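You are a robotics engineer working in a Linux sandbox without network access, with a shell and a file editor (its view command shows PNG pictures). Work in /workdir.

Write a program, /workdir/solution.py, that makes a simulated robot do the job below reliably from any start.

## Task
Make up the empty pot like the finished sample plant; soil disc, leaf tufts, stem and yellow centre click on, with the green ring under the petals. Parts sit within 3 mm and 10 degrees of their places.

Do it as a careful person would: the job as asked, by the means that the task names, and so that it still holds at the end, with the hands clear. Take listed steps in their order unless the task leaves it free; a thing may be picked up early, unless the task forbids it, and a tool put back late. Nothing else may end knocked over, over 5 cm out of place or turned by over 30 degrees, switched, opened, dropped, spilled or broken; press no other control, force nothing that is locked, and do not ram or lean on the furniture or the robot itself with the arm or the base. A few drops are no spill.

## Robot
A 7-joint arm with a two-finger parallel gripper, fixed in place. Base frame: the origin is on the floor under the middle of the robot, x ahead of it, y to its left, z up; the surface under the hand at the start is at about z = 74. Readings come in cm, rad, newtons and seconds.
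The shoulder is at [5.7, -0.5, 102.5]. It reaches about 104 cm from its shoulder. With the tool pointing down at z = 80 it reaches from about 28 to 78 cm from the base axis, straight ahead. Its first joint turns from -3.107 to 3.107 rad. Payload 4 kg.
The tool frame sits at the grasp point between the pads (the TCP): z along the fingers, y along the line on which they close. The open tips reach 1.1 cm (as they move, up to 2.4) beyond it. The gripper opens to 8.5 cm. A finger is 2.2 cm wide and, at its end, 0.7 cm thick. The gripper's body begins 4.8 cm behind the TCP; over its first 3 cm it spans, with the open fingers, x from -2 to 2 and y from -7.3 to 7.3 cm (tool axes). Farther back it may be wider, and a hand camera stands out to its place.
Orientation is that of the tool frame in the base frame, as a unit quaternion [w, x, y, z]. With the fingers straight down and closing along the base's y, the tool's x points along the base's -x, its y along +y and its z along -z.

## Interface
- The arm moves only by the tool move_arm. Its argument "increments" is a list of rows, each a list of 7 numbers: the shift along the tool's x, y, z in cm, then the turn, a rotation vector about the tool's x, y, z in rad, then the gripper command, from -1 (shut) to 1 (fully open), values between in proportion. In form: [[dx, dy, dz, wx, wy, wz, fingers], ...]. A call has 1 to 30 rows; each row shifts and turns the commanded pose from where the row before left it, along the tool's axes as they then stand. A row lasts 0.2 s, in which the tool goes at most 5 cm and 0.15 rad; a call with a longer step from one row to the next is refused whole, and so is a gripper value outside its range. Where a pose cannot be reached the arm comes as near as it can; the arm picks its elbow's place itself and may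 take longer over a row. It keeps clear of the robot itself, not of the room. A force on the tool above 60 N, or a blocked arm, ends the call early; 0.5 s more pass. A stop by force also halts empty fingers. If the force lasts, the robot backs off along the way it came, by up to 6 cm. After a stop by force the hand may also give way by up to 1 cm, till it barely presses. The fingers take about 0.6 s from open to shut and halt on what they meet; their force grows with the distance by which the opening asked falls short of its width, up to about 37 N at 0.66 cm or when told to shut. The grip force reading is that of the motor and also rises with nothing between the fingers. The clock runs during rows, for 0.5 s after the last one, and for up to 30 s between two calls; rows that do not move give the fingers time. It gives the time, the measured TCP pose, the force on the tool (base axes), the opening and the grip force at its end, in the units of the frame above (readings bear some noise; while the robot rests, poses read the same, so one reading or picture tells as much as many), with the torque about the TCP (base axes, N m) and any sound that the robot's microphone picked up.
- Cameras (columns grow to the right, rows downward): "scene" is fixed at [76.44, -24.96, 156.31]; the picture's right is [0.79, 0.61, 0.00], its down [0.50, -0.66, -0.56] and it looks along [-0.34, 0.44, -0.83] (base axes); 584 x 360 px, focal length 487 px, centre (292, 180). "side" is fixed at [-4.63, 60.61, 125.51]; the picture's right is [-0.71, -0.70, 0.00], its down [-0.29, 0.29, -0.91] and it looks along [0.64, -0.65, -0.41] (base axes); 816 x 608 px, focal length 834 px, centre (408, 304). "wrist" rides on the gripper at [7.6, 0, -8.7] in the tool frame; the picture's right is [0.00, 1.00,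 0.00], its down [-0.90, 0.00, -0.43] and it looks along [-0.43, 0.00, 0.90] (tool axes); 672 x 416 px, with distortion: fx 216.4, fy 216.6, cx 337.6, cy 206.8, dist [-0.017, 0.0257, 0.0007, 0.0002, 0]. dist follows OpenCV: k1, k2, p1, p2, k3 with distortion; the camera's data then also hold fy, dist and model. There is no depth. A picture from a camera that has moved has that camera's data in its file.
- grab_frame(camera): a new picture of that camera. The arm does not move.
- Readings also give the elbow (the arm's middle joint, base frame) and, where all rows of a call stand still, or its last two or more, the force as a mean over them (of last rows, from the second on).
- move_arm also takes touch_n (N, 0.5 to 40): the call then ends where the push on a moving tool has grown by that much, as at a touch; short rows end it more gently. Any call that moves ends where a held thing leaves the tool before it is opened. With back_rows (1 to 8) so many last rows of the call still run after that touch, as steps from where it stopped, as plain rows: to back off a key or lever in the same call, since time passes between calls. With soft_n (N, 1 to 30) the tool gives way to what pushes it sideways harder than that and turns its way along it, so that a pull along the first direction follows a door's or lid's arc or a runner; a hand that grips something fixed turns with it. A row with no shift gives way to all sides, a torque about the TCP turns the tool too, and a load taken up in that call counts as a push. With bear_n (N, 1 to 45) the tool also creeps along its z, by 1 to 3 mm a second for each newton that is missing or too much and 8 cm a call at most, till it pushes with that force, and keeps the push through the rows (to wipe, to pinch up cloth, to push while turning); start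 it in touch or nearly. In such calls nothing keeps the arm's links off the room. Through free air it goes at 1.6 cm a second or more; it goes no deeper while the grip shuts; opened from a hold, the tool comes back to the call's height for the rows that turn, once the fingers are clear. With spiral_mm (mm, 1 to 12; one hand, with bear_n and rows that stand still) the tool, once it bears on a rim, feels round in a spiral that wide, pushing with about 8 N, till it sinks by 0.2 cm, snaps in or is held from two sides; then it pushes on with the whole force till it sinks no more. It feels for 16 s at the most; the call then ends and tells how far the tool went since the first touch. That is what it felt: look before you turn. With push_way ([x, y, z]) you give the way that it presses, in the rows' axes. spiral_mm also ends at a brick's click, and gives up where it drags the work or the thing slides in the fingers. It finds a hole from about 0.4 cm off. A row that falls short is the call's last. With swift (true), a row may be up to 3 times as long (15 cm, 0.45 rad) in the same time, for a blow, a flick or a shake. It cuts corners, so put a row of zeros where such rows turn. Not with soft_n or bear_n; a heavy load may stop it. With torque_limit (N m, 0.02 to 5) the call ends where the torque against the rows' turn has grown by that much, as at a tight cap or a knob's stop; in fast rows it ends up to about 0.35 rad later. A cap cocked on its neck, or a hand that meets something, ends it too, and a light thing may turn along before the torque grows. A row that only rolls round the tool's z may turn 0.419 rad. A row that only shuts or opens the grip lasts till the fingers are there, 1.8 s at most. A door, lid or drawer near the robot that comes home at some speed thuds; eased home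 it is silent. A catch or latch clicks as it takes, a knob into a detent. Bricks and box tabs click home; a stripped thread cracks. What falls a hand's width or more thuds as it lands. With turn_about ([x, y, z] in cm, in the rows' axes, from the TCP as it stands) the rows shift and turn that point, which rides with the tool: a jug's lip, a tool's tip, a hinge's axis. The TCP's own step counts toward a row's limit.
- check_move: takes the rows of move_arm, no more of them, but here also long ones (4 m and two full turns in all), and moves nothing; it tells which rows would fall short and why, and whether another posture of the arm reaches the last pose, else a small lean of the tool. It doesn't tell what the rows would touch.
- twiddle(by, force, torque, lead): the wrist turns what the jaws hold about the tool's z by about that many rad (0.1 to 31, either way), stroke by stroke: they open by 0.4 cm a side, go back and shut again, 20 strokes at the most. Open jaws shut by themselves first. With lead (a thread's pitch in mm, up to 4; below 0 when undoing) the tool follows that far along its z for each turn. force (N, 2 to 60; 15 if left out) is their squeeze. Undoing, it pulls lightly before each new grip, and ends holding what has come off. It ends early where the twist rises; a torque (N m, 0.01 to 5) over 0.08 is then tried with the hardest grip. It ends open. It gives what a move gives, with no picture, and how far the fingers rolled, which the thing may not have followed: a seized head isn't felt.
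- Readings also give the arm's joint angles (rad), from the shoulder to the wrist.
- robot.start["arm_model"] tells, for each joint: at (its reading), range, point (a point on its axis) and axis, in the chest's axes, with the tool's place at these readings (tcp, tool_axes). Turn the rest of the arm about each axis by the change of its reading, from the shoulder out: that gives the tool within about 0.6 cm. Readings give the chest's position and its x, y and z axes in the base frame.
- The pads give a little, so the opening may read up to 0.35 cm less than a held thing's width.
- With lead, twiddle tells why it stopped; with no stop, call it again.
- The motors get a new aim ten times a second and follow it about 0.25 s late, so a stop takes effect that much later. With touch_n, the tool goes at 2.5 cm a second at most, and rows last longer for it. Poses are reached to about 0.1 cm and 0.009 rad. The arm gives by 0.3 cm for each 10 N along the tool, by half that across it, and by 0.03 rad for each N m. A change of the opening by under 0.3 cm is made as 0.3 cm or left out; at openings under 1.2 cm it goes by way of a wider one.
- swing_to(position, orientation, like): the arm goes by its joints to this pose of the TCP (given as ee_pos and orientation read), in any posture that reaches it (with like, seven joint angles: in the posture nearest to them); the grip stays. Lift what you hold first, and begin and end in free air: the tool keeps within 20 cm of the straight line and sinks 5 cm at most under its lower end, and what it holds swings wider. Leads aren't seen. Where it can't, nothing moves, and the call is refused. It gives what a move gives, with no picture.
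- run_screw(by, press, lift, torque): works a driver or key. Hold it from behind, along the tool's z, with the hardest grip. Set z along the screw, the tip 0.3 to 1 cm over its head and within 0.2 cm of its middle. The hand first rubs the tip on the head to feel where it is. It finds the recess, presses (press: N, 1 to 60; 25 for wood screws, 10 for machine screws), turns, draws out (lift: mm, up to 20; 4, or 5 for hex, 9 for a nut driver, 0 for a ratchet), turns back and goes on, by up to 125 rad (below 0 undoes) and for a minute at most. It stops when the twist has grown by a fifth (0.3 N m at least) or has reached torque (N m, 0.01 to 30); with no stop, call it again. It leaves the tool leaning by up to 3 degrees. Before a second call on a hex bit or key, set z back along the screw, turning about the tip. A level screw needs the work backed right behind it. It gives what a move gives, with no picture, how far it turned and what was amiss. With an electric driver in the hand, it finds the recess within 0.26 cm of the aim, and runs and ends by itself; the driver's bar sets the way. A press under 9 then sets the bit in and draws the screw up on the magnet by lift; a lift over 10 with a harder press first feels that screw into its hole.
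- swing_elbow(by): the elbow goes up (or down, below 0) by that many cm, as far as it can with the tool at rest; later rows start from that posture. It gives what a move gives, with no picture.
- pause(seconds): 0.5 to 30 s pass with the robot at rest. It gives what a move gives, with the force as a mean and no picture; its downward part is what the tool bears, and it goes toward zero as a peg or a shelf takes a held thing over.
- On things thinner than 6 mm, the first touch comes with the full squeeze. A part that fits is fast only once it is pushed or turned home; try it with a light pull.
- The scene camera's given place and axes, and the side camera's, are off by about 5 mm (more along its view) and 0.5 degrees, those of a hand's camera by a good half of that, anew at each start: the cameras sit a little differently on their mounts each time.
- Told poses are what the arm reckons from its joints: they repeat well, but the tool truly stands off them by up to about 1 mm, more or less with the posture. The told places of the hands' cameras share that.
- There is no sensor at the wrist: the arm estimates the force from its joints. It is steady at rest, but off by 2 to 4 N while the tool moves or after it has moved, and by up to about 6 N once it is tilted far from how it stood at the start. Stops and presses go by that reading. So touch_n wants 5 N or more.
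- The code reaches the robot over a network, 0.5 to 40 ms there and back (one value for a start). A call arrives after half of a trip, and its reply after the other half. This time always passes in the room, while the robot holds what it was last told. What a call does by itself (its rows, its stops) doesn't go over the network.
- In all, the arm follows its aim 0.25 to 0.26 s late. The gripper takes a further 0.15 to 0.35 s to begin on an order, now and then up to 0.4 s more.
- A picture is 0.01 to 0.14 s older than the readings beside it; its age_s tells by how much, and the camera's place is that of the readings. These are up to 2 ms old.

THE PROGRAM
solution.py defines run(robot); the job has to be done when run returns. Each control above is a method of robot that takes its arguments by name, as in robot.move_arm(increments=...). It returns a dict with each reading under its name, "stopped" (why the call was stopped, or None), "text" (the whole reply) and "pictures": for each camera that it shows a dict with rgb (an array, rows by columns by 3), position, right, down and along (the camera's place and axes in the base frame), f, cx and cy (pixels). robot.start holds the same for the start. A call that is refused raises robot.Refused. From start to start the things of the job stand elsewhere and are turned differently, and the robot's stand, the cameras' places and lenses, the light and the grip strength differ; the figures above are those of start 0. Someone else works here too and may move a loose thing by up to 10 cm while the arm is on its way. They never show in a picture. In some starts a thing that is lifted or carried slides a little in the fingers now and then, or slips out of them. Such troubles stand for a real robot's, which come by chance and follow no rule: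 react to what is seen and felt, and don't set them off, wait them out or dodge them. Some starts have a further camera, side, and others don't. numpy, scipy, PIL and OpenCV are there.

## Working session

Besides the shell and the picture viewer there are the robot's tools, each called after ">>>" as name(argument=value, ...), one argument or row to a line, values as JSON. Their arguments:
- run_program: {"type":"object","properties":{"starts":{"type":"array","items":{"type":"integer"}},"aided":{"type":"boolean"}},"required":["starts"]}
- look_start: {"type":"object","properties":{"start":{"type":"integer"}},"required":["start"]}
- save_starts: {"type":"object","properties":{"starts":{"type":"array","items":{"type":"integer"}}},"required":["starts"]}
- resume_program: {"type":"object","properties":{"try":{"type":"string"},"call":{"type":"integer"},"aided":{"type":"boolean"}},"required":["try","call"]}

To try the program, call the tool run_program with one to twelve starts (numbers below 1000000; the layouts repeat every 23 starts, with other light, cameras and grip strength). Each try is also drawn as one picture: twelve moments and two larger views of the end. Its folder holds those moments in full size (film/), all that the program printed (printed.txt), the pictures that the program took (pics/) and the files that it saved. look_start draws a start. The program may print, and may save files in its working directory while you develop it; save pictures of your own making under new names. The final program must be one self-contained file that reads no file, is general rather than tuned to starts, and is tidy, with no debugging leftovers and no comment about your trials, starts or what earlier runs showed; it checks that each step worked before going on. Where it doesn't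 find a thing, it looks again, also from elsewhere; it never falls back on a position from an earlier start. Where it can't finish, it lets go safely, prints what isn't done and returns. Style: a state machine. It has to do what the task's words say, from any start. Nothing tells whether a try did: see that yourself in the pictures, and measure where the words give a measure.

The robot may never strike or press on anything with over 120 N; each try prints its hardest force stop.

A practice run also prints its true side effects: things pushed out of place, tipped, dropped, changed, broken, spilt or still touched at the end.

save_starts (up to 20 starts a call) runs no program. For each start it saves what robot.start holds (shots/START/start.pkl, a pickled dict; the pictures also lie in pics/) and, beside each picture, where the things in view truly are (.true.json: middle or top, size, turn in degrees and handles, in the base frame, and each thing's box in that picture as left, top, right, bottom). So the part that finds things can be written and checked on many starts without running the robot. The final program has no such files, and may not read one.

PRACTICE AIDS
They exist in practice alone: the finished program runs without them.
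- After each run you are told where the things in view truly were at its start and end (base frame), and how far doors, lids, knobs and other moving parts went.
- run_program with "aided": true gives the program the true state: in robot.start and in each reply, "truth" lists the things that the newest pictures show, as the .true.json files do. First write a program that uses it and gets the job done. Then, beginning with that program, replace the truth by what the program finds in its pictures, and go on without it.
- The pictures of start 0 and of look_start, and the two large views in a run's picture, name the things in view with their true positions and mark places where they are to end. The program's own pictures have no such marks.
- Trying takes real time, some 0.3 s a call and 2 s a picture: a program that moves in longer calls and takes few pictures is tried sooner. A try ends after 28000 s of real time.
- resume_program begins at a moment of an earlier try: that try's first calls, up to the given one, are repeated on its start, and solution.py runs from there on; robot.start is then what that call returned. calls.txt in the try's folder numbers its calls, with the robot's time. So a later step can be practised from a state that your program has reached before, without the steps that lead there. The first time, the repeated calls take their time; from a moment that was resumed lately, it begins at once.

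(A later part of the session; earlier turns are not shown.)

```bash
cd /workdir; cat > summ.py <<'E'
import pickle, json, glob, sys, os
for s in range(23):
    if not os.path.exists(f'shots/{s}'): continue
    d=pickle.load(open(f'shots/{s}/start.pkl','rb'))
    print('==',s,d['ee_pos'],d['orientation'],d['chest position'],{c:(p['rgb'].shape,round(p['f']),p['position'].tolist()) for c,p in d['pictures'].items()})
    seen={}
    for f in glob.glob(f'shots/{s}/pics/*.true.json'):
        for t in json.load(open(f))['things']:
            seen[(t['name'],tuple(t['centre']))]=t
    for k in sorted(seen):
        t=seen[k]; print('   ',t['name'],t['centre'],t['size'],t['yaw'],t['tilt'],t['foot_top_z'], {a:b for a,b in t.items() if a not in('name','centre','size','yaw','tilt','foot_top_z','box')} or '')
E
python3 summ.py
```

```text
== 0 [45.22, 8.33, 112.25] [0.0, 0.0, 1.0, 0.0] [0.0, -0.02, 102.49] {'scene': ((360, 584, 3), 487, [76.44, -24.96, 156.31]), 'wrist': ((416, 672, 3), 216, [37.55, 8.41, 120.8]), 'side': ((608, 816, 3), 834, [-4.63, 60.61, 125.51])}
    empty flower pot [59.4, 4.0, 78.6] [10.1, 10.1, 7.5] -90.0 0 [74.9, 82.4] 
    flower centre [59.6, -3.9, 75.8] [1.5, 1.5, 1.8] 41.0 0 [74.9, 76.6] 
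    flower stem [62.9, -6.5, 81.2] [1.2, 1.2, 12.6] -90.0 0 [74.9, 87.5] 
    leaf tuft [58.0, 23.2, 78.7] [3.4, 3.3, 7.7] -137.0 0 [74.9, 82.6] 
    leaf tuft [62.6, 31.1, 78.7] [3.4, 3.3, 7.7] -103.0 0 [74.9, 82.6] 
    leaf tuft [69.6, 14.1, 78.7] [3.4, 3.3, 7.7] -178.0 0 [74.9, 82.6] 
    leaf tuft [73.0, 24.6, 78.7] [3.4, 3.3, 7.7] 49.0 0 [74.9, 82.6] 
    petal ring [46.0, -2.3, 74.8] [5.8, 5.1, 1.5] 163.0 3 [73.8, 75.8] 
    plant kit board [63.9, 4.0, 74.8] [84.0, 32.0, 1.7] -90.0 0 [74.0, 75.7] 
    sepal ring [46.4, 7.3, 74.9] [2.0, 2.0, 1.0] 94.0 90 [73.6, 76.2] 
    soil disc [43.2, 16.5, 75.7] [8.9, 8.9, 3.5] -165.0 0 [74.0, 77.5] 
== 1 [30.95, 34.06, 107.65] [0.001, 0.0, 1.0, 0.0] [-0.01, -0.01, 102.49] {'scene': ((360, 584, 3), 394, [52.95, -45.07, 148.01]), 'wrist': ((416, 672, 3), 216, [23.26, 34.02, 116.2]), 'side': ((608, 816, 3), 835, [28.37, 87.01, 112.78])}
    empty flower pot [64.4, 9.0, 78.6] [10.1, 10.1, 7.5] -90.0 0 [74.9, 82.4] 
    flower centre [68.5, -12.1, 75.8] [1.5, 1.5, 1.8] -147.0 0 [74.9, 76.6] 
    flower stem [67.9, -1.5, 81.2] [1.2, 1.2, 12.6] -90.0 0 [74.9, 87.5] 
    leaf tuft [55.1, 9.0, 78.7] [3.4, 3.3, 7.7] -15.0 0 [74.9, 82.6] 
    leaf tuft [68.1, 38.5, 78.7] [3.4, 3.3, 7.7] 27.0 0 [74.9, 82.6] 
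    leaf tuft [75.7, 21.1, 78.7] [3.4, 3.3, 7.7] -52.0 0 [74.9, 82.6] 
    leaf tuft [75.9, 15.0, 78.7] [3.4, 3.3, 7.7] 101.0 0 [74.9, 82.6] 
    petal ring [58.1, -2.7, 75.7] [5.8, 5.1, 1.5] 28.0 0 [74.9, 76.4] 
    sepal ring [51.8, -11.2, 74.5] [2.0, 2.0, 1.0] -180.0 0 [74.0, 75.0] 
    soil disc [50.2, 23.1, 76.3] [8.9, 8.9, 3.5] 155.0 8 [73.8, 78.8] 
== 2 [4.03, -42.05, 106.44] [0.001, 0.003, 1.0, 0.0] [0.0, -0.0, 102.5] {'scene': ((360, 584, 3), 409, [59.64, -52.88, 158.92]), 'wrist': ((416, 672, 3), 216, [-3.69, -41.93, 114.96]), 'side': ((608, 816, 3), 777, [-45.49, -84.24, 121.74])}
    blue odds dish [-22.0, -51.4, 76.0] [10.0, 10.0, 2.2] 180.0 0 [74.9, 77.1] 
    empty flower pot [9.0, -54.4, 78.6] [10.1, 10.1, 7.5] 180.0 0 [74.9, 82.4] 
    flower centre [18.0, -61.1, 75.8] [1.5, 1.5, 1.8] -93.0 0 [74.9, 76.6] 
    flower stem [-1.5, -57.9, 81.2] [1.2, 1.2, 12.6] 180.0 0 [74.9, 87.5] 
    leaf tuft [17.9, -38.8, 77.8] [3.4, 3.3, 7.7] -40.0 0 [74.0, 81.7] 
    leaf tuft [18.2, -68.3, 78.7] [3.4, 3.3, 7.7] -98.0 0 [74.9, 82.6] 
    leaf tuft [22.2, -57.8, 78.7] [3.4, 3.3, 7.7] -105.0 0 [74.9, 82.6] 
    leaf tuft [40.9, -56.9, 78.7] [3.4, 3.3, 7.7] 148.0 0 [74.9, 82.6] 
    petal ring [5.1, -32.3, 74.8] [5.8, 5.1, 1.5] 44.0 0 [74.0, 75.5] 
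    plant kit board [9.0, -58.9, 74.8] [84.0, 32.0, 1.7] 180.0 0 [74.0, 75.7] 
    sepal ring [-12.5, -43.2, 75.4] [2.0, 2.0, 1.0] 24.0 0 [74.9, 75.9] 
    soil disc [35.5, -41.2, 76.4] [8.9, 8.9, 3.5] 141.0 9 [73.7, 79.1] 
    tennis ball [-22.0, -51.4, 78.6] [6.6, 6.6, 6.6] 0.0 0 [75.3, 81.9] 
== 3 [52.61, -7.12, 101.91] [-0.001, -0.001, 1.0, 0.0] [0.01, 0.01, 102.5] {'scene': ((360, 584, 3), 452, [87.14, 45.84, 141.44]), 'wrist': ((416, 672, 3), 216, [44.97, -6.99, 110.39]), 'side': ((608, 816, 3), 835, [13.2, 63.18, 123.56])}
    blue odds dish [56.4, -37.0, 76.0] [10.0, 10.0, 2.2] -90.0 0 [74.9, 77.1] 
    empty flower pot [55.1, -6.2, 78.6] [10.1, 10.1, 7.5] -112.0 0 [74.9, 82.4] 
    flower centre [65.3, -8.1, 75.8] [1.5, 1.5, 1.8] 108.0 0 [74.9, 76.6] 
    flower stem [62.9, -16.5, 81.2] [1.2, 1.2, 12.6] -90.0 0 [74.9, 87.5] 
    leaf tuft [34.0, 2.0, 77.8] [3.4, 3.3, 7.7] -30.0 0 [74.0, 81.7] 
    leaf tuft [59.9, 21.9, 78.7] [3.4, 3.3, 7.7] -4.0 0 [74.9, 82.6] 
    leaf tuft [64.4, 4.0, 78.7] [3.4, 3.3, 7.7] -90.0 0 [74.9, 82.6] 
    leaf tuft [68.6, 12.6, 78.7] [3.4, 3.3, 7.7] 132.0 0 [74.9, 82.6] 
    petal ring [46.4, -18.5, 74.9] [5.8, 5.1, 1.5] 180.0 10 [73.5, 76.2] 
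    plant kit board [63.9, -6.0, 74.8] [84.0, 32.0, 1.7] -90.0 0 [74.0, 75.7] 
    sepal ring [58.8, -23.4, 75.4] [2.0, 2.0, 1.0] -91.0 0 [74.9, 75.9] 
    soil disc [54.1, 7.5, 76.6] [8.9, 8.9, 3.5] -78.0 0 [74.9, 78.4] 
    tennis ball [56.4, -37.0, 78.6] [6.6, 6.6, 6.6] 90.0 0 [75.3, 81.9] 
== 4 [42.53, 17.45, 103.29] [0.0, -0.001, 1.0, 0.0] [-0.01, -0.01, 102.48] {'scene': ((360, 584, 3), 446, [93.93, -15.12, 155.29]), 'wrist': ((416, 672, 3), 216, [34.77, 17.42, 111.83]), 'side': ((608, 816, 3), 811, [5.51, -50.7, 113.13])}
    empty flower pot [62.9, 1.8, 78.6] [10.1, 10.1, 7.5] 102.0 0 [74.9, 82.4] 
    flower centre [74.3, -3.6, 75.8] [1.5, 1.5, 1.8] -90.0 0 [74.9, 76.6] 
    flower stem [72.9, -6.5, 81.2] [1.2, 1.2, 12.6] -90.0 0 [74.9, 87.5] 
    leaf tuft [50.7, 13.5, 77.8] [3.4, 3.3, 7.7] -41.0 0 [74.0, 81.7] 
    leaf tuft [69.5, 31.3, 78.7] [3.4, 3.3, 7.7] -27.0 0 [74.9, 82.6] 
    leaf tuft [72.4, 2.5, 78.7] [3.4, 3.3, 7.7] 152.0 0 [74.9, 82.6] 
    leaf tuft [77.5, 8.5, 78.7] [3.4, 3.3, 7.7] 94.0 0 [74.9, 82.6] 
    petal ring [47.1, -5.2, 74.8] [5.8, 5.1, 1.5] -151.0 0 [74.0, 75.5] 
    plant kit board [73.9, 4.0, 74.8] [84.0, 32.0, 1.7] -90.0 0 [74.0, 75.7] 
    sepal ring [53.1, 4.5, 74.5] [2.0, 2.0, 1.0] 81.0 0 [74.0, 75.0] 
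    soil disc [59.2, 26.8, 76.6] [8.9, 8.9, 3.5] -167.0 0 [74.9, 78.4] 
== 5 [26.37, 37.69, 105.97] [0.0, 0.001, 1.0, 0.001] [-0.02, -0.01, 102.48] {'scene': ((360, 584, 3), 445, [72.89, 76.3, 144.13]), 'wrist': ((416, 672, 3), 216, [18.67, 37.63, 114.52]), 'side': ((608, 816, 3), 787, [27.57, -57.43, 114.42])}
    empty flower pot [57.1, 14.8, 78.6] [10.1, 10.1, 7.5] -7.0 0 [74.9, 82.4] 
    flower centre [65.5, -6.0, 75.8] [1.5, 1.5, 1.8] -114.0 0 [74.9, 76.6] 
    flower stem [62.4, 3.7, 81.2] [1.2, 1.2, 12.6] -90.0 0 [74.9, 87.5] 
    leaf tuft [54.4, 31.0, 78.7] [3.4, 3.3, 7.7] 14.0 0 [74.9, 82.6] 
    leaf tuft [63.2, 41.5, 78.7] [3.4, 3.3, 7.7] 31.0 0 [74.9, 82.6] 
    leaf tuft [64.3, 27.9, 78.7] [3.4, 3.3, 7.7] 33.0 0 [74.9, 82.6] 
    leaf tuft [70.5, -1.7, 78.7] [3.4, 3.3, 7.7] 9.0 0 [74.9, 82.6] 
    petal ring [46.1, 9.4, 74.9] [5.8, 5.1, 1.5] 150.0 17 [73.2, 76.7] 
    sepal ring [49.3, -5.3, 75.4] [2.0, 2.0, 1.0] -31.0 0 [74.9, 75.9] 
    soil disc [41.5, 20.3, 75.7] [8.9, 8.9, 3.5] -173.0 0 [74.0, 77.5] 
== 6 [51.25, -8.09, 105.77] [0.0, 0.0, 1.0, 0.0] [0.0, -0.0, 102.47] {'scene': ((360, 584, 3), 422, [19.87, 43.34, 156.87]), 'wrist': ((416, 672, 3), 216, [43.71, -8.03, 114.29]), 'side': ((608, 816, 3), 818, [29.48, 79.43, 108.49])}
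    blue odds dish [61.4, -32.0, 76.0] [10.0, 10.0, 2.2] -90.0 0 [74.9, 77.1] 
    empty flower pot [50.1, 1.6, 78.3] [10.1, 10.1, 7.5] -118.0 8 [73.6, 83.0] 
    flower centre [65.6, 0.7, 75.8] [1.5, 1.5, 1.8] 125.0 0 [74.9, 76.6] 
    flower stem [67.9, -11.5, 81.2] [1.2, 1.2, 12.6] -90.0 0 [74.9, 87.5] 
    leaf tuft [62.4, 12.7, 78.7] [3.4, 3.3, 7.7] -170.0 0 [74.9, 82.6] 
    leaf tuft [74.5, 21.8, 78.7] [3.4, 3.3, 7.7] -117.0 0 [74.9, 82.6] 
    leaf tuft [76.8, -1.4, 78.7] [3.4, 3.3, 7.7] -70.0 0 [74.9, 82.6] 
    leaf tuft [78.0, -8.3, 78.7] [3.4, 3.3, 7.7] 129.0 0 [74.9, 82.6] 
    petal ring [45.6, -17.6, 74.8] [5.8, 5.1, 1.5] -90.0 0 [74.0, 75.5] 
    plant kit board [68.9, -1.0, 74.8] [84.0, 32.0, 1.7] -90.0 0 [74.0, 75.7] 
    sepal ring [45.7, -8.7, 74.5] [2.0, 2.0, 1.0] 9.0 0 [74.0, 75.0] 
    soil disc [48.9, 19.5, 76.2] [8.9, 8.9, 3.5] 123.0 6 [73.8, 78.6] 
    tennis ball [61.4, -32.0, 78.6] [6.6, 6.6, 6.6] 90.0 0 [75.3, 81.9] 
== 7 [53.97, -6.18, 102.71] [0.0, -0.001, 1.0, 0.0] [0.0, -0.01, 102.48] {'scene': ((360, 584, 3), 397, [80.27, -31.76, 157.57]), 'wrist': ((416, 672, 3), 216, [46.27, -6.29, 111.27]), 'side': ((608, 816, 3), 700, [43.55, -65.03, 116.4])}
    blue odds dish [65.4, -27.5, 76.0] [10.0, 10.0, 2.2] -91.0 0 [74.9, 77.1] 
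    empty flower pot [63.9, 3.3, 78.6] [10.1, 10.1, 7.5] 6.0 0 [74.9, 82.4] 
    flower centre [76.9, -3.9, 75.8] [1.5, 1.5, 1.8] 92.0 0 [74.9, 76.6] 
    flower stem [72.3, -7.1, 81.2] [1.2, 1.2, 12.6] -91.0 0 [74.9, 87.5] 
    leaf tuft [69.0, 26.3, 78.7] [3.4, 3.3, 7.7] -7.0 0 [74.9, 82.6] 
    leaf tuft [75.1, 1.1, 78.7] [3.4, 3.3, 7.7] -61.0 0 [74.9, 82.6] 
    leaf tuft [76.2, 34.3, 78.7] [3.4, 3.3, 7.7] -151.0 0 [74.9, 82.6] 
    leaf tuft [77.5, -11.7, 78.7] [3.4, 3.3, 7.7] -87.0 0 [74.9, 82.6] 
    petal ring [58.3, -6.9, 75.7] [5.8, 5.1, 1.5] -5.0 0 [74.9, 76.4] 
    plant kit board [73.5, 3.3, 74.8] [84.0, 32.0, 1.7] -91.0 0 [74.0, 75.7] 
    sepal ring [55.7, -18.4, 74.9] [2.0, 2.0, 1.0] -91.0 90 [73.6, 76.2] 
    soil disc [59.0, 35.2, 76.6] [8.9, 8.9, 3.5] -140.0 0 [74.9, 78.4] 
    tennis ball [65.4, -27.5, 78.6] [6.6, 6.6, 6.6] 89.0 0 [75.3, 81.9] 
== 8 [46.01, -2.05, 109.25] [0.001, 0.002, 1.0, 0.001] [-0.01, -0.0, 102.47] {'scene': ((360, 584, 3), 494, [41.73, 77.19, 137.75]), 'wrist': ((416, 672, 3), 216, [38.26, -1.93, 117.79]), 'side': ((608, 816, 3), 819, [-8.54, 63.45, 108.41])}
    blue odds dish [60.8, -25.8, 76.0] [10.0, 10.0, 2.2] -90.0 0 [74.9, 77.1] 
    empty flower pot [64.0, 5.1, 78.6] [10.1, 10.1, 7.5] -90.0 0 [74.9, 82.4] 
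    flower centre [71.9, -15.9, 75.8] [1.5, 1.5, 1.8] -146.0 0 [74.9, 76.6] 
    flower stem [67.4, -5.4, 81.2] [1.2, 1.2, 12.6] -90.0 0 [74.9, 87.5] 
    leaf tuft [53.9, 28.1, 78.7] [3.4, 3.3, 7.7] -49.0 0 [74.9, 82.6] 
    leaf tuft [65.1, 21.6, 78.7] [3.4, 3.3, 7.7] 82.0 0 [74.9, 82.6] 
    leaf tuft [67.4, 30.6, 78.7] [3.4, 3.3, 7.7] -49.0 0 [74.9, 82.6] 
    leaf tuft [74.0, 10.4, 78.7] [3.4, 3.3, 7.7] -82.0 0 [74.9, 82.6] 
    petal ring [50.3, -13.3, 74.8] [5.8, 5.1, 1.5] 65.0 0 [74.0, 75.5] 
    plant kit board [68.5, 5.1, 74.8] [84.0, 32.0, 1.7] -90.0 0 [74.0, 75.7] 
    sepal ring [62.6, -6.8, 75.4] [2.0, 2.0, 1.0] -69.0 0 [74.9, 75.9] 
    soil disc [51.4, 4.8, 76.5] [8.9, 8.9, 3.5] -155.0 10 [73.7, 79.3] 
    tennis ball [60.8, -25.8, 78.6] [6.6, 6.6, 6.6] 90.0 0 [75.3, 81.9] 
== 9 [45.1, 9.74, 109.1] [0.0, 0.0, 1.0, 0.0] [-0.01, -0.01, 102.48] {'scene': ((360, 584, 3), 432, [38.38, 69.66, 142.62]), 'wrist': ((416, 672, 3), 216, [37.44, 9.85, 117.61]), 'side': ((608, 816, 3), 795, [20.98, -66.88, 118.23])}
    empty flower pot [61.6, 5.4, 78.6] [10.1, 10.1, 7.5] -142.0 0 [74.9, 82.4] 
    flower centre [78.4, 7.8, 75.8] [1.5, 1.5, 1.8] 59.0 0 [74.9, 76.6] 
    flower stem [72.9, -11.5, 81.2] [1.2, 1.2, 12.6] -90.0 0 [74.9, 87.5] 
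    leaf tuft [43.8, 16.6, 77.8] [3.4, 3.3, 7.7] -14.0 0 [74.0, 81.7] 
    leaf tuft [71.4, 27.3, 78.7] [3.4, 3.3, 7.7] 97.0 0 [74.9, 82.6] 
    leaf tuft [77.5, 17.2, 78.7] [3.4, 3.3, 7.7] 180.0 0 [74.9, 82.6] 
    leaf tuft [79.7, -5.0, 78.7] [3.4, 3.3, 7.7] 38.0 0 [74.9, 82.6] 
    petal ring [50.9, -16.1, 74.8] [5.8, 5.1, 1.5] 32.0 0 [74.0, 75.5] 
    sepal ring [65.8, -24.4, 75.4] [2.0, 2.0, 1.0] 27.0 0 [74.9, 75.9] 
    soil disc [59.6, 30.8, 76.6] [8.9, 8.9, 3.5] 1.0 0 [74.9, 78.4] 
== 10 [33.96, 31.03, 109.38] [0.0, -0.001, 1.0, 0.0] [0.01, 0.01, 102.47] {'scene': ((360, 584, 3), 494, [45.29, -72.16, 188.05]), 'wrist': ((416, 672, 3), 216, [26.32, 31.12, 117.93]), 'side': ((608, 816, 3), 835, [-13.53, -58.63, 119.91])}
    empty flower pot [51.5, -1.2, 78.6] [10.1, 10.1, 7.5] 146.0 0 [74.9, 82.4] 
    flower centre [66.6, -12.9, 75.8] [1.5, 1.5, 1.8] -128.0 0 [74.9, 76.6] 
    flower stem [62.9, -11.5, 81.2] [1.2, 1.2, 12.6] -90.0 0 [74.9, 87.5] 
    leaf tuft [40.1, 18.3, 77.8] [3.4, 3.3, 7.7] 161.0 0 [74.0, 81.7] 
    leaf tuft [63.2, 30.1, 78.7] [3.4, 3.3, 7.7] 79.0 0 [74.9, 82.6] 
    leaf tuft [64.4, 8.0, 78.7] [3.4, 3.3, 7.7] 88.0 0 [74.9, 82.6] 
    leaf tuft [66.9, -20.9, 78.7] [3.4, 3.3, 7.7] -77.0 0 [74.9, 82.6] 
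    petal ring [35.2, -10.0, 74.8] [5.8, 5.1, 1.5] -25.0 0 [74.0, 75.5] 
    sepal ring [54.9, -21.7, 75.4] [2.0, 2.0, 1.0] -65.0 0 [74.9, 75.9] 
    soil disc [54.1, 12.5, 76.6] [8.9, 8.9, 3.5] -78.0 0 [74.9, 78.4] 
== 11 [45.85, 3.1, 102.38] [0.0, 0.0, 1.0, 0.0] [0.0, -0.0, 102.49] {'scene': ((360, 584, 3), 414, [80.8, -27.53, 154.06]), 'wrist': ((416, 672, 3), 216, [38.24, 2.98, 110.92]), 'side': ((608, 816, 3), 834, [65.57, 96.56, 111.29])}
    blue odds dish [62.2, -17.9, 76.0] [10.0, 10.0, 2.2] -90.0 0 [74.9, 77.1] 
    empty flower pot [64.1, 11.8, 78.6] [10.1, 10.1, 7.5] 149.0 0 [74.9, 82.4] 
    flower centre [76.0, -0.1, 75.8] [1.5, 1.5, 1.8] 154.0 0 [74.9, 76.6] 
    flower stem [68.7, 2.5, 81.2] [1.2, 1.2, 12.6] -90.0 0 [74.9, 87.5] 
    leaf tuft [48.5, 39.9, 77.8] [3.4, 3.3, 7.7] -51.0 0 [74.0, 81.7] 
    leaf tuft [66.8, 43.7, 78.7] [3.4, 3.3, 7.7] -140.0 0 [74.9, 82.6] 
    leaf tuft [67.2, 35.5, 78.7] [3.4, 3.3, 7.7] -176.0 0 [74.9, 82.6] 
    leaf tuft [78.0, 16.3, 78.7] [3.4, 3.3, 7.7] -8.0 0 [74.9, 82.6] 
    petal ring [47.6, 13.1, 74.8] [5.8, 5.1, 1.5] 80.0 0 [74.0, 75.5] 
    plant kit board [69.7, 13.0, 74.8] [84.0, 32.0, 1.7] -90.0 0 [74.0, 75.7] 
    sepal ring [56.9, -7.6, 75.4] [2.0, 2.0, 1.0] 21.0 0 [74.9, 75.9] 
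    soil disc [59.9, 26.6, 76.6] [8.9, 8.9, 3.5] -78.0 0 [74.9, 78.4] 
    tennis ball [62.2, -17.9, 78.6] [6.6, 6.6, 6.6] 90.0 0 [75.3, 81.9] 
== 12 [50.31, -15.32, 102.94] [0.002, -0.001, 1.0, -0.001] [0.0, 0.02, 102.47] {'scene': ((360, 584, 3), 490, [44.23, 50.71, 157.34]), 'wrist': ((416, 672, 3), 216, [42.76, -15.36, 111.44]), 'side': ((608, 816, 3), 835, [67.25, 81.09, 106.4])}
    blue odds dish [61.4, -37.0, 76.0] [10.0, 10.0, 2.2] -90.0 0 [74.9, 77.1] 
    empty flower pot [64.4, -6.0, 78.6] [10.1, 10.1, 7.5] -90.0 0 [74.9, 82.4] 
    flower centre [75.5, -13.1, 75.8] [1.5, 1.5, 1.8] 103.0 0 [74.9, 76.6] 
    flower stem [67.9, -16.5, 81.2] [1.2, 1.2, 12.6] -90.0 0 [74.9, 87.5] 
    leaf tuft [43.2, 18.0, 77.8] [3.4, 3.3, 7.7] 48.0 0 [74.0, 81.7] 
    leaf tuft [66.4, 12.1, 78.7] [3.4, 3.3, 7.7] 116.0 0 [74.9, 82.6] 
    leaf tuft [66.5, 23.5, 78.7] [3.4, 3.3, 7.7] 117.0 0 [74.9, 82.6] 
    leaf tuft [72.2, 9.8, 78.7] [3.4, 3.3, 7.7] -20.0 0 [74.9, 82.6] 
    petal ring [54.4, -6.6, 75.7] [5.8, 5.1, 1.5] -62.0 0 [74.9, 76.4] 
    plant kit board [68.9, -6.0, 74.8] [84.0, 32.0, 1.7] -90.0 0 [74.0, 75.7] 
    sepal ring [51.5, -15.9, 74.5] [2.0, 2.0, 1.0] 103.0 0 [74.0, 75.0] 
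    soil disc [55.1, 8.0, 76.6] [8.9, 8.9, 3.5] 69.0 0 [74.9, 78.4] 
    tennis ball [61.4, -37.0, 78.6] [6.6, 6.6, 6.6] 90.0 0 [75.3, 81.9] 
== 13 [23.73, 29.2, 111.36] [0.0, -0.001, 1.0, 0.0] [-0.01, 0.0, 102.47] {'scene': ((360, 584, 3), 434, [47.07, -40.77, 155.47]), 'wrist': ((416, 672, 3), 216, [16.23, 29.2, 119.89]), 'side': ((608, 816, 3), 835, [8.34, -54.14, 111.75])}
    empty flower pot [61.5, 14.4, 78.6] [10.1, 10.1, 7.5] -102.0 0 [74.9, 82.4] 
    flower centre [75.3, -5.9, 75.8] [1.5, 1.5, 1.8] -64.0 0 [74.9, 76.6] 
    flower stem [67.9, 3.5, 81.2] [1.2, 1.2, 12.6] -90.0 0 [74.9, 87.5] 
    leaf tuft [55.5, 40.3, 78.7] [3.4, 3.3, 7.7] 3.0 0 [74.9, 82.6] 
    leaf tuft [70.8, 41.2, 78.7] [3.4, 3.3, 7.7] -142.0 0 [74.9, 82.6] 
    leaf tuft [74.1, 12.2, 78.7] [3.4, 3.3, 7.7] 152.0 0 [74.9, 82.6] 
    leaf tuft [74.7, 23.1, 78.7] [3.4, 3.3, 7.7] -66.0 0 [74.9, 82.6] 
    petal ring [46.6, 0.9, 74.8] [5.8, 5.1, 1.5] -109.0 0 [74.0, 75.5] 
    sepal ring [54.6, 2.9, 75.4] [2.0, 2.0, 1.0] 50.0 0 [74.9, 75.9] 
    soil disc [61.8, 29.7, 76.6] [8.9, 8.9, 3.5] 137.0 0 [74.9, 78.4] 
== 14 [45.03, 9.37, 111.06] [0.0, 0.0, 1.0, 0.0] [-0.0, 0.0, 102.48] {'scene': ((360, 584, 3), 466, [61.74, 81.78, 141.78]), 'wrist': ((416, 672, 3), 216, [37.32, 9.42, 119.61]), 'side': ((608, 816, 3), 789, [82.12, -55.26, 111.61])}
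    empty flower pot [56.3, 12.9, 78.6] [10.1, 10.1, 7.5] -4.0 0 [74.9, 82.4] 
    flower centre [70.5, 1.4, 75.8] [1.5, 1.5, 1.8] 119.0 0 [74.9, 76.6] 
    flower stem [67.9, -1.5, 81.2] [1.2, 1.2, 12.6] -90.0 0 [74.9, 87.5] 
    leaf tuft [63.0, 41.1, 78.7] [3.4, 3.3, 7.7] 87.0 0 [74.9, 82.6] 
    leaf tuft [66.7, 11.3, 78.7] [3.4, 3.3, 7.7] 129.0 0 [74.9, 82.6] 
    leaf tuft [66.7, 32.2, 78.7] [3.4, 3.3, 7.7] -127.0 0 [74.9, 82.6] 
    leaf tuft [72.9, 28.7, 78.7] [3.4, 3.3, 7.7] -89.0 0 [74.9, 82.6] 
    petal ring [47.5, -2.9, 74.8] [5.8, 5.1, 1.5] -3.0 0 [74.0, 75.5] 
    plant kit board [68.9, 9.0, 74.8] [84.0, 32.0, 1.7] -90.0 0 [74.0, 75.7] 
    sepal ring [59.6, 27.2, 75.4] [2.0, 2.0, 1.0] 124.0 0 [74.9, 75.9] 
    soil disc [38.6, 23.6, 75.7] [8.9, 8.9, 3.5] 6.0 0 [74.0, 77.5] 
== 15 [33.12, 17.88, 112.18] [0.0, 0.0, 1.0, 0.0] [-0.01, 0.01, 102.49] {'scene': ((360, 584, 3), 441, [55.87, 50.67, 159.12]), 'wrist': ((416, 672, 3), 216, [25.39, 17.95, 120.74]), 'side': ((608, 816, 3), 835, [17.17, -64.8, 117.62])}
    empty flower pot [59.4, -1.0, 78.6] [10.1, 10.1, 7.5] -90.0 0 [74.9, 82.4] 
    flower centre [63.9, -23.2, 75.8] [1.5, 1.5, 1.8] -137.0 0 [74.9, 76.6] 
    flower stem [62.9, -11.5, 81.2] [1.2, 1.2, 12.6] -90.0 0 [74.9, 87.5] 
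    leaf tuft [50.7, 29.9, 78.7] [3.4, 3.3, 7.7] -154.0 0 [74.9, 82.6] 
    leaf tuft [66.9, 11.6, 78.7] [3.4, 3.3, 7.7] -47.0 0 [74.9, 82.6] 
    leaf tuft [67.5, 23.7, 78.7] [3.4, 3.3, 7.7] -46.0 0 [74.9, 82.6] 
    leaf tuft [69.3, -11.4, 78.7] [3.4, 3.3, 7.7] -69.0 0 [74.9, 82.6] 
    petal ring [56.3, -17.2, 75.7] [5.8, 5.1, 1.5] -26.0 0 [74.9, 76.4] 
    sepal ring [39.2, -2.6, 74.5] [2.0, 2.0, 1.0] -51.0 0 [74.0, 75.0] 
    soil disc [45.9, 11.2, 76.4] [8.9, 8.9, 3.5] 172.0 9 [73.9, 78.8] 
== 16 [49.74, -21.91, 103.6] [0.0, 0.0, 1.0, 0.0] [0.01, -0.0, 102.49] {'scene': ((360, 584, 3), 440, [5.09, -49.74, 136.12]), 'wrist': ((416, 672, 3), 216, [42.0, -21.94, 112.05]), 'side': ((608, 816, 3), 738, [65.19, -71.76, 119.39])}
    blue odds dish [56.4, -32.0, 76.0] [10.0, 10.0, 2.2] -90.0 0 [74.9, 77.1] 
    empty flower pot [53.9, -3.8, 78.6] [10.1, 10.1, 7.5] -26.0 0 [74.9, 82.4] 
    flower centre [59.7, -22.1, 75.8] [1.5, 1.5, 1.8] -45.0 0 [74.9, 76.6] 
    flower stem [62.9, -11.5, 81.2] [1.2, 1.2, 12.6] -90.0 0 [74.9, 87.5] 
    leaf tuft [49.2, 24.5, 78.7] [3.4, 3.3, 7.7] 178.0 0 [74.9, 82.6] 
    leaf tuft [62.2, 32.1, 78.7] [3.4, 3.3, 7.7] 37.0 0 [74.9, 82.6] 
    leaf tuft [66.2, 0.9, 78.7] [3.4, 3.3, 7.7] 91.0 0 [74.9, 82.6] 
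    leaf tuft [73.9, -4.6, 78.7] [3.4, 3.3, 7.7] -159.0 0 [74.9, 82.6] 
    petal ring [48.3, -21.3, 75.7] [5.8, 5.1, 1.5] -122.0 0 [74.9, 76.4] 
    plant kit board [63.9, -1.0, 74.8] [84.0, 32.0, 1.7] -90.0 0 [74.0, 75.7] 
    sepal ring [43.8, 7.9, 74.5] [2.0, 2.0, 1.0] 104.0 0 [74.0, 75.0] 
    soil disc [54.1, 12.5, 76.6] [8.9, 8.9, 3.5] -78.0 0 [74.9, 78.4] 
    tennis ball [56.4, -32.0, 78.6] [6.6, 6.6, 6.6] 90.0 0 [75.3, 81.9] 
== 17 [33.09, 29.91, 104.45] [0.0, 0.0, 1.0, 0.0] [0.02, -0.02, 102.49] {'scene': ((360, 584, 3), 484, [74.13, 58.99, 145.61]), 'wrist': ((416, 672, 3), 216, [25.5, 29.77, 112.98]), 'side': ((608, 816, 3), 735, [68.76, -66.51, 121.43])}
    empty flower pot [59.0, 0.9, 78.6] [10.1, 10.1, 7.5] 92.0 0 [74.9, 82.4] 
    flower centre [72.5, 4.9, 75.8] [1.5, 1.5, 1.8] -48.0 0 [74.9, 76.6] 
    flower stem [62.9, -16.5, 81.2] [1.2, 1.2, 12.6] -90.0 0 [74.9, 87.5] 
    leaf tuft [53.0, 27.0, 78.7] [3.4, 3.3, 7.7] 85.0 0 [74.9, 82.6] 
    leaf tuft [63.8, 12.5, 78.7] [3.4, 3.3, 7.7] 56.0 0 [74.9, 82.6] 
    leaf tuft [67.2, 22.3, 78.7] [3.4, 3.3, 7.7] 44.0 0 [74.9, 82.6] 
    leaf tuft [73.7, -0.4, 78.7] [3.4, 3.3, 7.7] -10.0 0 [74.9, 82.6] 
    petal ring [54.0, -16.9, 75.7] [5.8, 5.1, 1.5] 149.0 0 [74.9, 76.4] 
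    sepal ring [45.1, -10.4, 74.5] [2.0, 2.0, 1.0] 26.0 0 [74.0, 75.0] 
    soil disc [46.5, 6.4, 76.4] [8.9, 8.9, 3.5] -80.0 10 [73.9, 79.0] 
    white odds dish [58.4, 44.0, 75.1] [10.0, 10.0, 2.2] -90.0 0 [74.0, 76.2] 
== 18 [42.08, 18.33, 102.07] [0.0, 0.0, 1.0, 0.0] [-0.0, 0.01, 102.48] {'scene': ((360, 584, 3), 465, [81.54, -53.12, 142.28]), 'wrist': ((416, 672, 3), 216, [34.33, 18.26, 110.57]), 'side': ((608, 816, 3), 773, [75.9, 76.08, 120.36])}
    empty flower pot [44.4, -2.9, 78.2] [10.1, 10.1, 7.5] -140.0 7 [73.6, 82.9] 
    flower centre [66.6, -8.8, 75.8] [1.5, 1.5, 1.8] 85.0 0 [74.9, 76.6] 
    flower stem [62.9, -6.5, 81.2] [1.2, 1.2, 12.6] -90.0 0 [74.9, 87.5] 
    leaf tuft [58.2, 5.2, 78.7] [3.4, 3.3, 7.7] -144.0 0 [74.9, 82.6] 
    leaf tuft [59.8, 29.8, 78.7] [3.4, 3.3, 7.7] -86.0 0 [74.9, 82.6] 
    leaf tuft [65.5, 24.6, 78.7] [3.4, 3.3, 7.7] -150.0 0 [74.9, 82.6] 
    leaf tuft [71.6, 7.5, 78.7] [3.4, 3.3, 7.7] 166.0 0 [74.9, 82.6] 
    petal ring [44.0, -20.5, 74.8] [5.8, 5.1, 1.5] 113.0 0 [74.0, 75.5] 
    plant kit board [63.9, 4.0, 74.8] [84.0, 32.0, 1.7] -90.0 0 [74.0, 75.7] 
    sepal ring [56.4, -17.0, 75.4] [2.0, 2.0, 1.0] 127.0 0 [74.9, 75.9] 
    soil disc [49.9, 17.8, 76.6] [8.9, 8.9, 3.5] -160.0 0 [74.9, 78.4] 
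== 19 [44.73, -10.66, 105.12] [0.001, 0.0, 1.0, 0.0] [-0.01, -0.0, 102.49] {'scene': ((360, 584, 3), 422, [86.34, 69.01, 137.38]), 'wrist': ((416, 672, 3), 216, [37.15, -10.69, 113.67]), 'side': ((608, 816, 3), 835, [12.49, -87.68, 114.09])}
    blue odds dish [61.5, -17.9, 76.0] [10.0, 10.0, 2.2] -90.0 0 [74.9, 77.1] 
    empty flower pot [50.3, 20.5, 78.3] [10.1, 10.1, 7.5] 11.0 9 [73.7, 82.9] 
    flower centre [67.3, 14.2, 75.8] [1.5, 1.5, 1.8] -151.0 0 [74.9, 76.6] 
    flower stem [67.9, 2.6, 81.2] [1.2, 1.2, 12.6] -90.0 0 [74.9, 87.5] 
    leaf tuft [41.1, 30.5, 77.8] [3.4, 3.3, 7.7] 48.0 0 [74.0, 81.7] 
    leaf tuft [65.9, 23.5, 78.7] [3.4, 3.3, 7.7] 104.0 0 [74.9, 82.6] 
    leaf tuft [68.1, 38.4, 78.7] [3.4, 3.3, 7.7] -161.0 0 [74.9, 82.6] 
    leaf tuft [76.4, 0.0, 78.7] [3.4, 3.3, 7.7] 90.0 0 [74.9, 82.6] 
    petal ring [57.6, 2.3, 75.7] [5.8, 5.1, 1.5] -90.0 0 [74.9, 76.4] 
    sepal ring [47.2, 31.0, 74.5] [2.0, 2.0, 1.0] -25.0 0 [74.0, 75.0] 
    soil disc [45.5, 4.7, 75.7] [8.9, 8.9, 3.5] 26.0 0 [74.0, 77.5] 
    tennis ball [61.5, -17.9, 78.6] [6.6, 6.6, 6.6] 90.0 0 [75.3, 81.9] 
== 20 [45.12, 8.94, 103.56] [0.001, 0.001, 1.0, 0.0] [-0.01, 0.01, 102.46] {'scene': ((360, 584, 3), 407, [76.63, -31.64, 158.85]), 'wrist': ((416, 672, 3), 216, [37.4, 9.03, 112.06]), 'side': ((608, 816, 3), 795, [5.73, -55.19, 110.32])}
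    empty flower pot [45.4, 1.8, 77.7] [10.1, 10.1, 7.5] -158.0 0 [74.0, 81.5] 
    flower centre [67.2, -12.1, 75.8] [1.5, 1.5, 1.8] -143.0 0 [74.9, 76.6] 
    flower stem [68.4, -1.7, 81.2] [1.2, 1.2, 12.6] -89.0 0 [74.9, 87.5] 
    leaf tuft [62.7, 33.0, 78.7] [3.4, 3.3, 7.7] 113.0 0 [74.9, 82.6] 
    leaf tuft [71.6, 39.0, 78.7] [3.4, 3.3, 7.7] 125.0 0 [74.9, 82.6] 
    leaf tuft [75.8, 0.5, 78.7] [3.4, 3.3, 7.7] 110.0 0 [74.9, 82.6] 
    leaf tuft [77.2, 10.3, 78.7] [3.4, 3.3, 7.7] 165.0 0 [74.9, 82.6] 
    petal ring [47.0, -10.0, 74.8] [5.8, 5.1, 1.5] -60.0 0 [74.0, 75.5] 
    plant kit board [69.3, 8.8, 74.8] [84.0, 32.0, 1.7] -89.0 0 [74.0, 75.7] 
    sepal ring [61.9, 5.9, 75.4] [2.0, 2.0, 1.0] 27.0 0 [74.9, 75.9] 
    soil disc [50.3, 17.5, 76.3] [8.9, 8.9, 3.5] -154.0 7 [73.8, 78.8] 
    tennis ball [62.0, -22.2, 78.6] [6.6, 6.6, 6.6] 91.0 0 [75.3, 81.9] 
== 21 [44.98, -9.78, 103.35] [0.001, -0.001, 1.0, 0.0] [-0.0, 0.0, 102.49] {'scene': ((360, 584, 3), 381, [79.48, 48.23, 157.46]), 'wrist': ((416, 672, 3), 216, [37.32, -9.92, 111.85]), 'side': ((608, 816, 3), 816, [12.42, -54.11, 120.86])}
    blue odds dish [54.4, -27.9, 76.0] [10.0, 10.0, 2.2] -92.0 0 [74.9, 77.1] 
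    empty flower pot [45.6, 3.1, 78.5] [10.1, 10.1, 7.5] -29.0 12 [73.4, 83.5] 
    flower centre [60.9, -4.2, 75.8] [1.5, 1.5, 1.8] -77.0 0 [74.9, 76.6] 
    flower stem [61.5, -7.6, 81.2] [1.2, 1.2, 12.6] -92.0 0 [74.9, 87.5] 
    leaf tuft [48.8, 34.8, 78.7] [3.4, 3.3, 7.7] 160.0 0 [74.9, 82.6] 
    leaf tuft [61.7, 3.7, 78.7] [3.4, 3.3, 7.7] 24.0 0 [74.9, 82.6] 
    leaf tuft [66.9, 32.2, 78.7] [3.4, 3.3, 7.7] 65.0 0 [74.9, 82.6] 
    leaf tuft [69.3, 19.1, 78.7] [3.4, 3.3, 7.7] -111.0 0 [74.9, 82.6] 
    petal ring [46.9, -8.1, 75.7] [5.8, 5.1, 1.5] 74.0 0 [74.9, 76.4] 
    plant kit board [62.8, 2.8, 74.8] [84.0, 32.0, 1.7] -92.0 0 [74.0, 75.7] 
    sepal ring [58.4, 16.0, 75.4] [2.0, 2.0, 1.0] -56.0 0 [74.9, 75.9] 
    soil disc [35.7, 17.2, 75.7] [8.9, 8.9, 3.5] -98.0 0 [74.0, 77.5] 
    tennis ball [54.4, -27.9, 78.6] [6.6, 6.6, 6.6] 88.0 0 [75.3, 81.9] 
== 22 [41.94, 18.79, 106.07] [0.0, -0.001, 1.0, 0.0] [0.0, -0.0, 102.47] {'scene': ((360, 584, 3), 425, [89.69, -57.28, 135.45]), 'wrist': ((416, 672, 3), 216, [34.23, 18.88, 114.56]), 'side': ((608, 816, 3), 835, [-0.05, -49.73, 114.02])}
    empty flower pot [63.1, -13.8, 78.6] [10.1, 10.1, 7.5] -5.0 0 [74.9, 82.4] 
    flower centre [80.3, -14.8, 75.8] [1.5, 1.5, 1.8] 105.0 0 [74.9, 76.6] 
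    flower stem [71.1, -15.7, 81.2] [1.2, 1.2, 12.6] -91.0 0 [74.9, 87.5] 
    leaf tuft [63.6, 28.0, 78.7] [3.4, 3.3, 7.7] 81.0 0 [74.9, 82.6] 
    leaf tuft [73.0, -19.7, 78.7] [3.4, 3.3, 7.7] 82.0 0 [74.9, 82.6] 
    leaf tuft [73.2, 17.6, 78.7] [3.4, 3.3, 7.7] -61.0 0 [74.9, 82.6] 
    leaf tuft [78.0, -7.7, 78.7] [3.4, 3.3, 7.7] -90.0 0 [74.9, 82.6] 
    petal ring [57.4, -3.7, 75.7] [5.8, 5.1, 1.5] 81.0 0 [74.9, 76.4] 
    sepal ring [62.0, -21.9, 75.4] [2.0, 2.0, 1.0] 93.0 0 [74.9, 75.9] 
    soil disc [53.9, 11.4, 76.3] [8.9, 8.9, 3.5] 139.0 7 [73.7, 78.8] 
```

```bash
cd /workdir; mkdir -p v; cat > crop.py <<'E'
import sys, cv2
def crop(src,dst,x0,y0,x1,y1,s):
    im=cv2.imread(src)[y0:y1,x0:x1]
    cv2.imwrite(dst,cv2.resize(im,None,fx=s,fy=s,interpolation=cv2.INTER_CUBIC))
if __name__=='__main__':
    crop(sys.argv[1],sys.argv[2],*map(int,sys.argv[3:7]),float(sys.argv[7]))
E
python3 crop.py shots/0/pics/000_side.png v/a.png 300 120 560 290 4
python3 crop.py shots/0/pics/000_side.png v/b.png 280 300 540 560 4
python3 - <<'E'
import cv2, numpy as np
ims=[cv2.resize(cv2.imread(f'/workdir/shots/{s}/pics/000_side.png'),(612,456),interpolation=cv2.INTER_AREA) for s in range(1,7)]
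cv2.imwrite('/workdir/v/c.png',np.vstack([np.hstack(ims[:3]),np.hstack(ims[3:])]))
E
```

```text
(no output)
```

View /workdir/v/a.png

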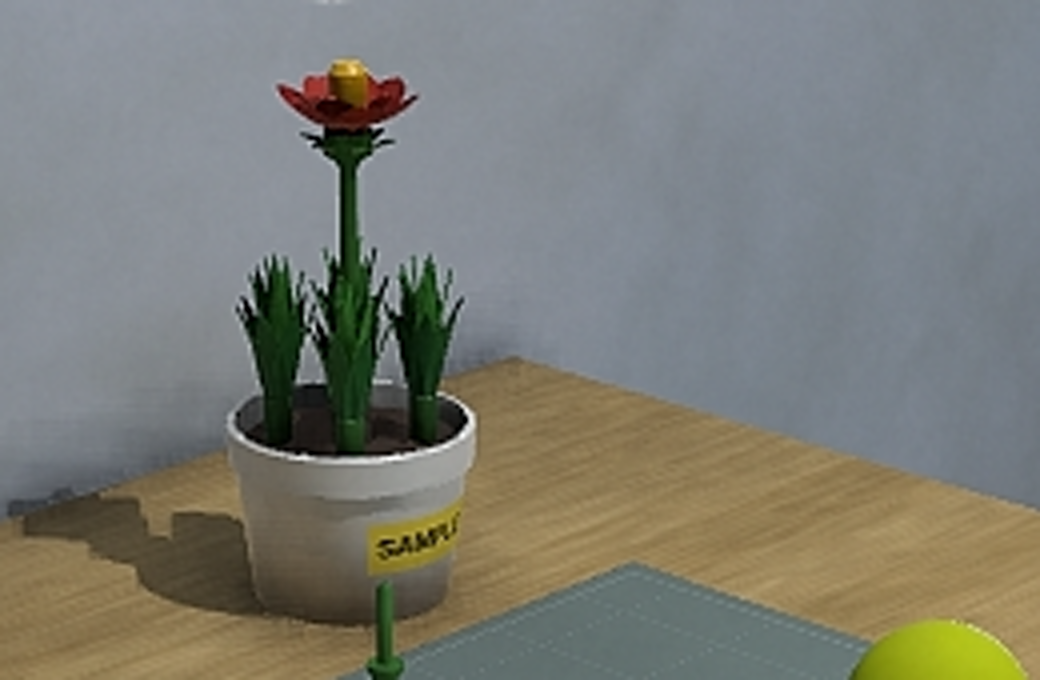

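View /workdir/v/b.png

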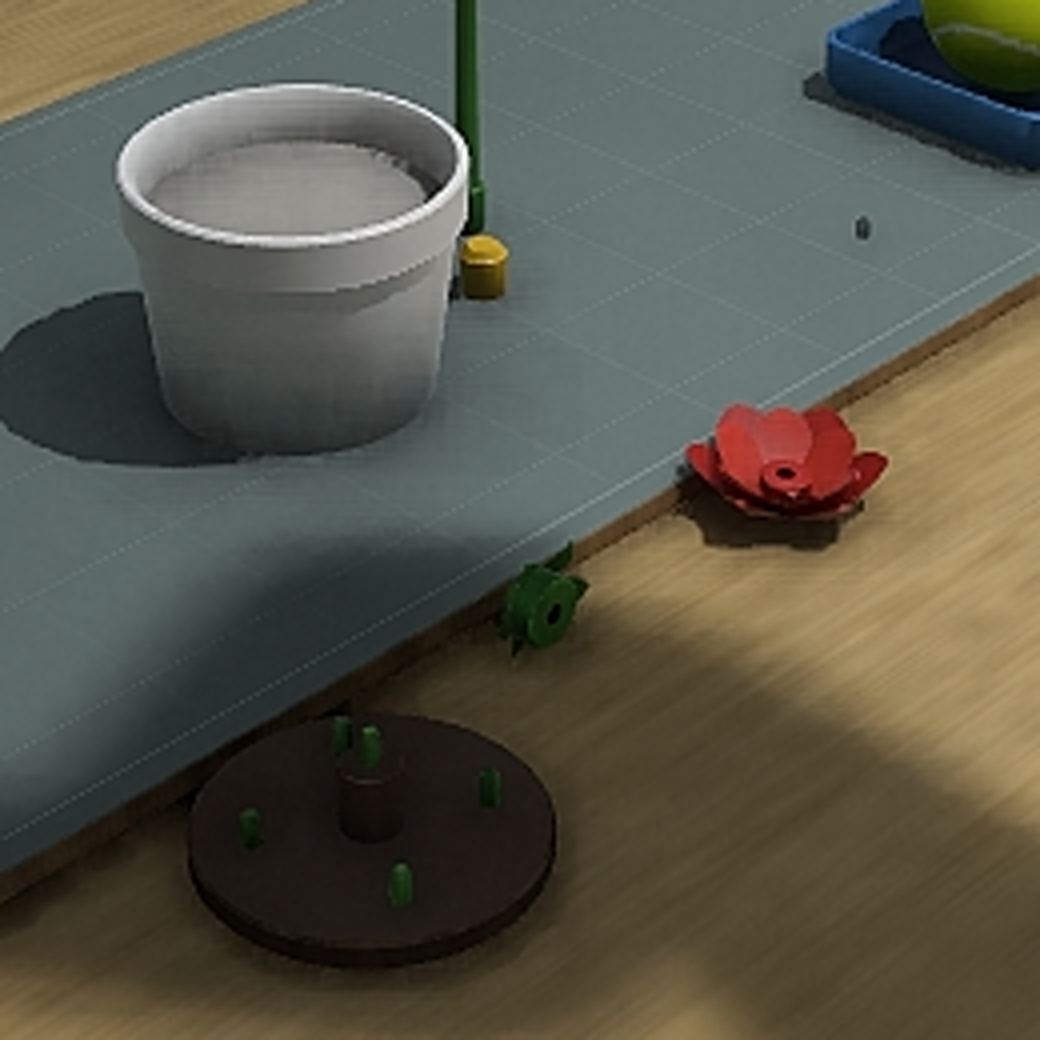

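View /workdir/v/c.png

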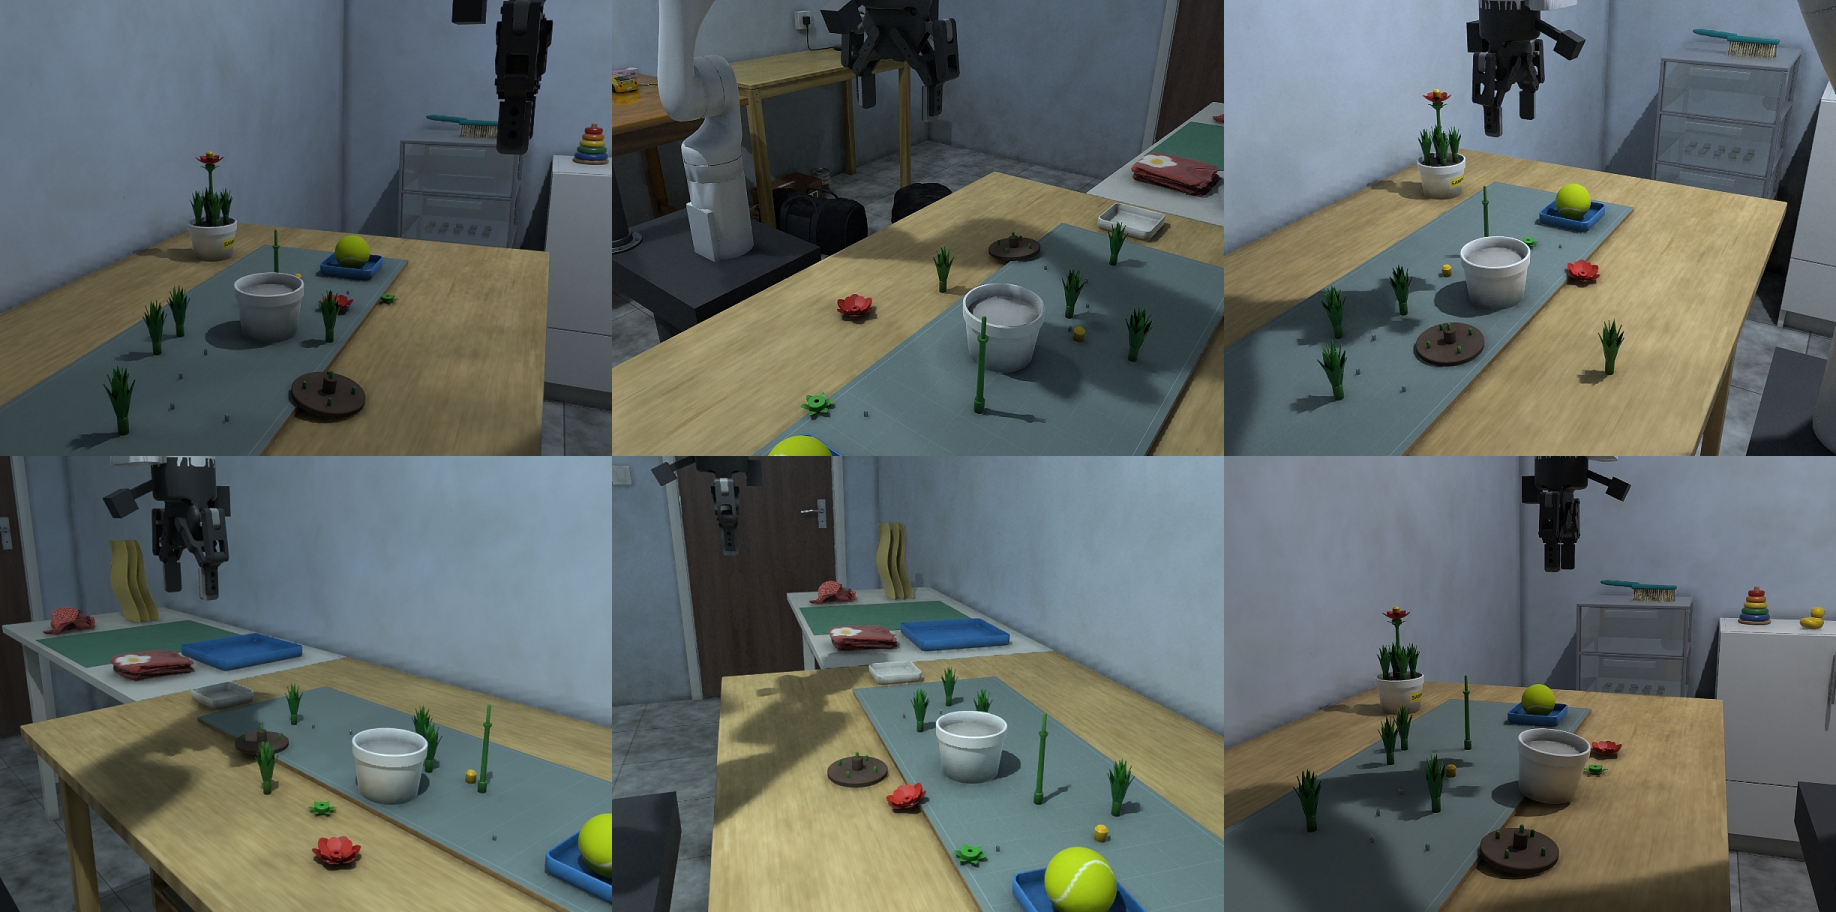

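```bash
cd /workdir; python3 - <<'E'
import cv2, numpy as np
def sheet(cam,ss,cols,sz,name):
    ims=[]
    for s in ss:
        im=cv2.resize(cv2.imread(f'/workdir/shots/{s}/pics/000_{cam}.png'),sz,interpolation=cv2.INTER_AREA)
        cv2.putText(im,str(s),(5,20),0,0.7,(0,255,255),2); ims.append(im)
    while len(ims)%cols: ims.append(ims[0]*0)
    cv2.imwrite(f'/workdir/v/{name}.png',np.vstack([np.hstack(ims[i:i+cols]) for i in range(0,len(ims),cols)]))
sheet('scene',range(0,12),3,(584,360),'a')
sheet('wrist',range(0,9),3,(672,416),'b')
sheet('side',[7,8,15,17,18,19,20,21,22],3,(612,456),'c')
E
```

```text
(no output)
```

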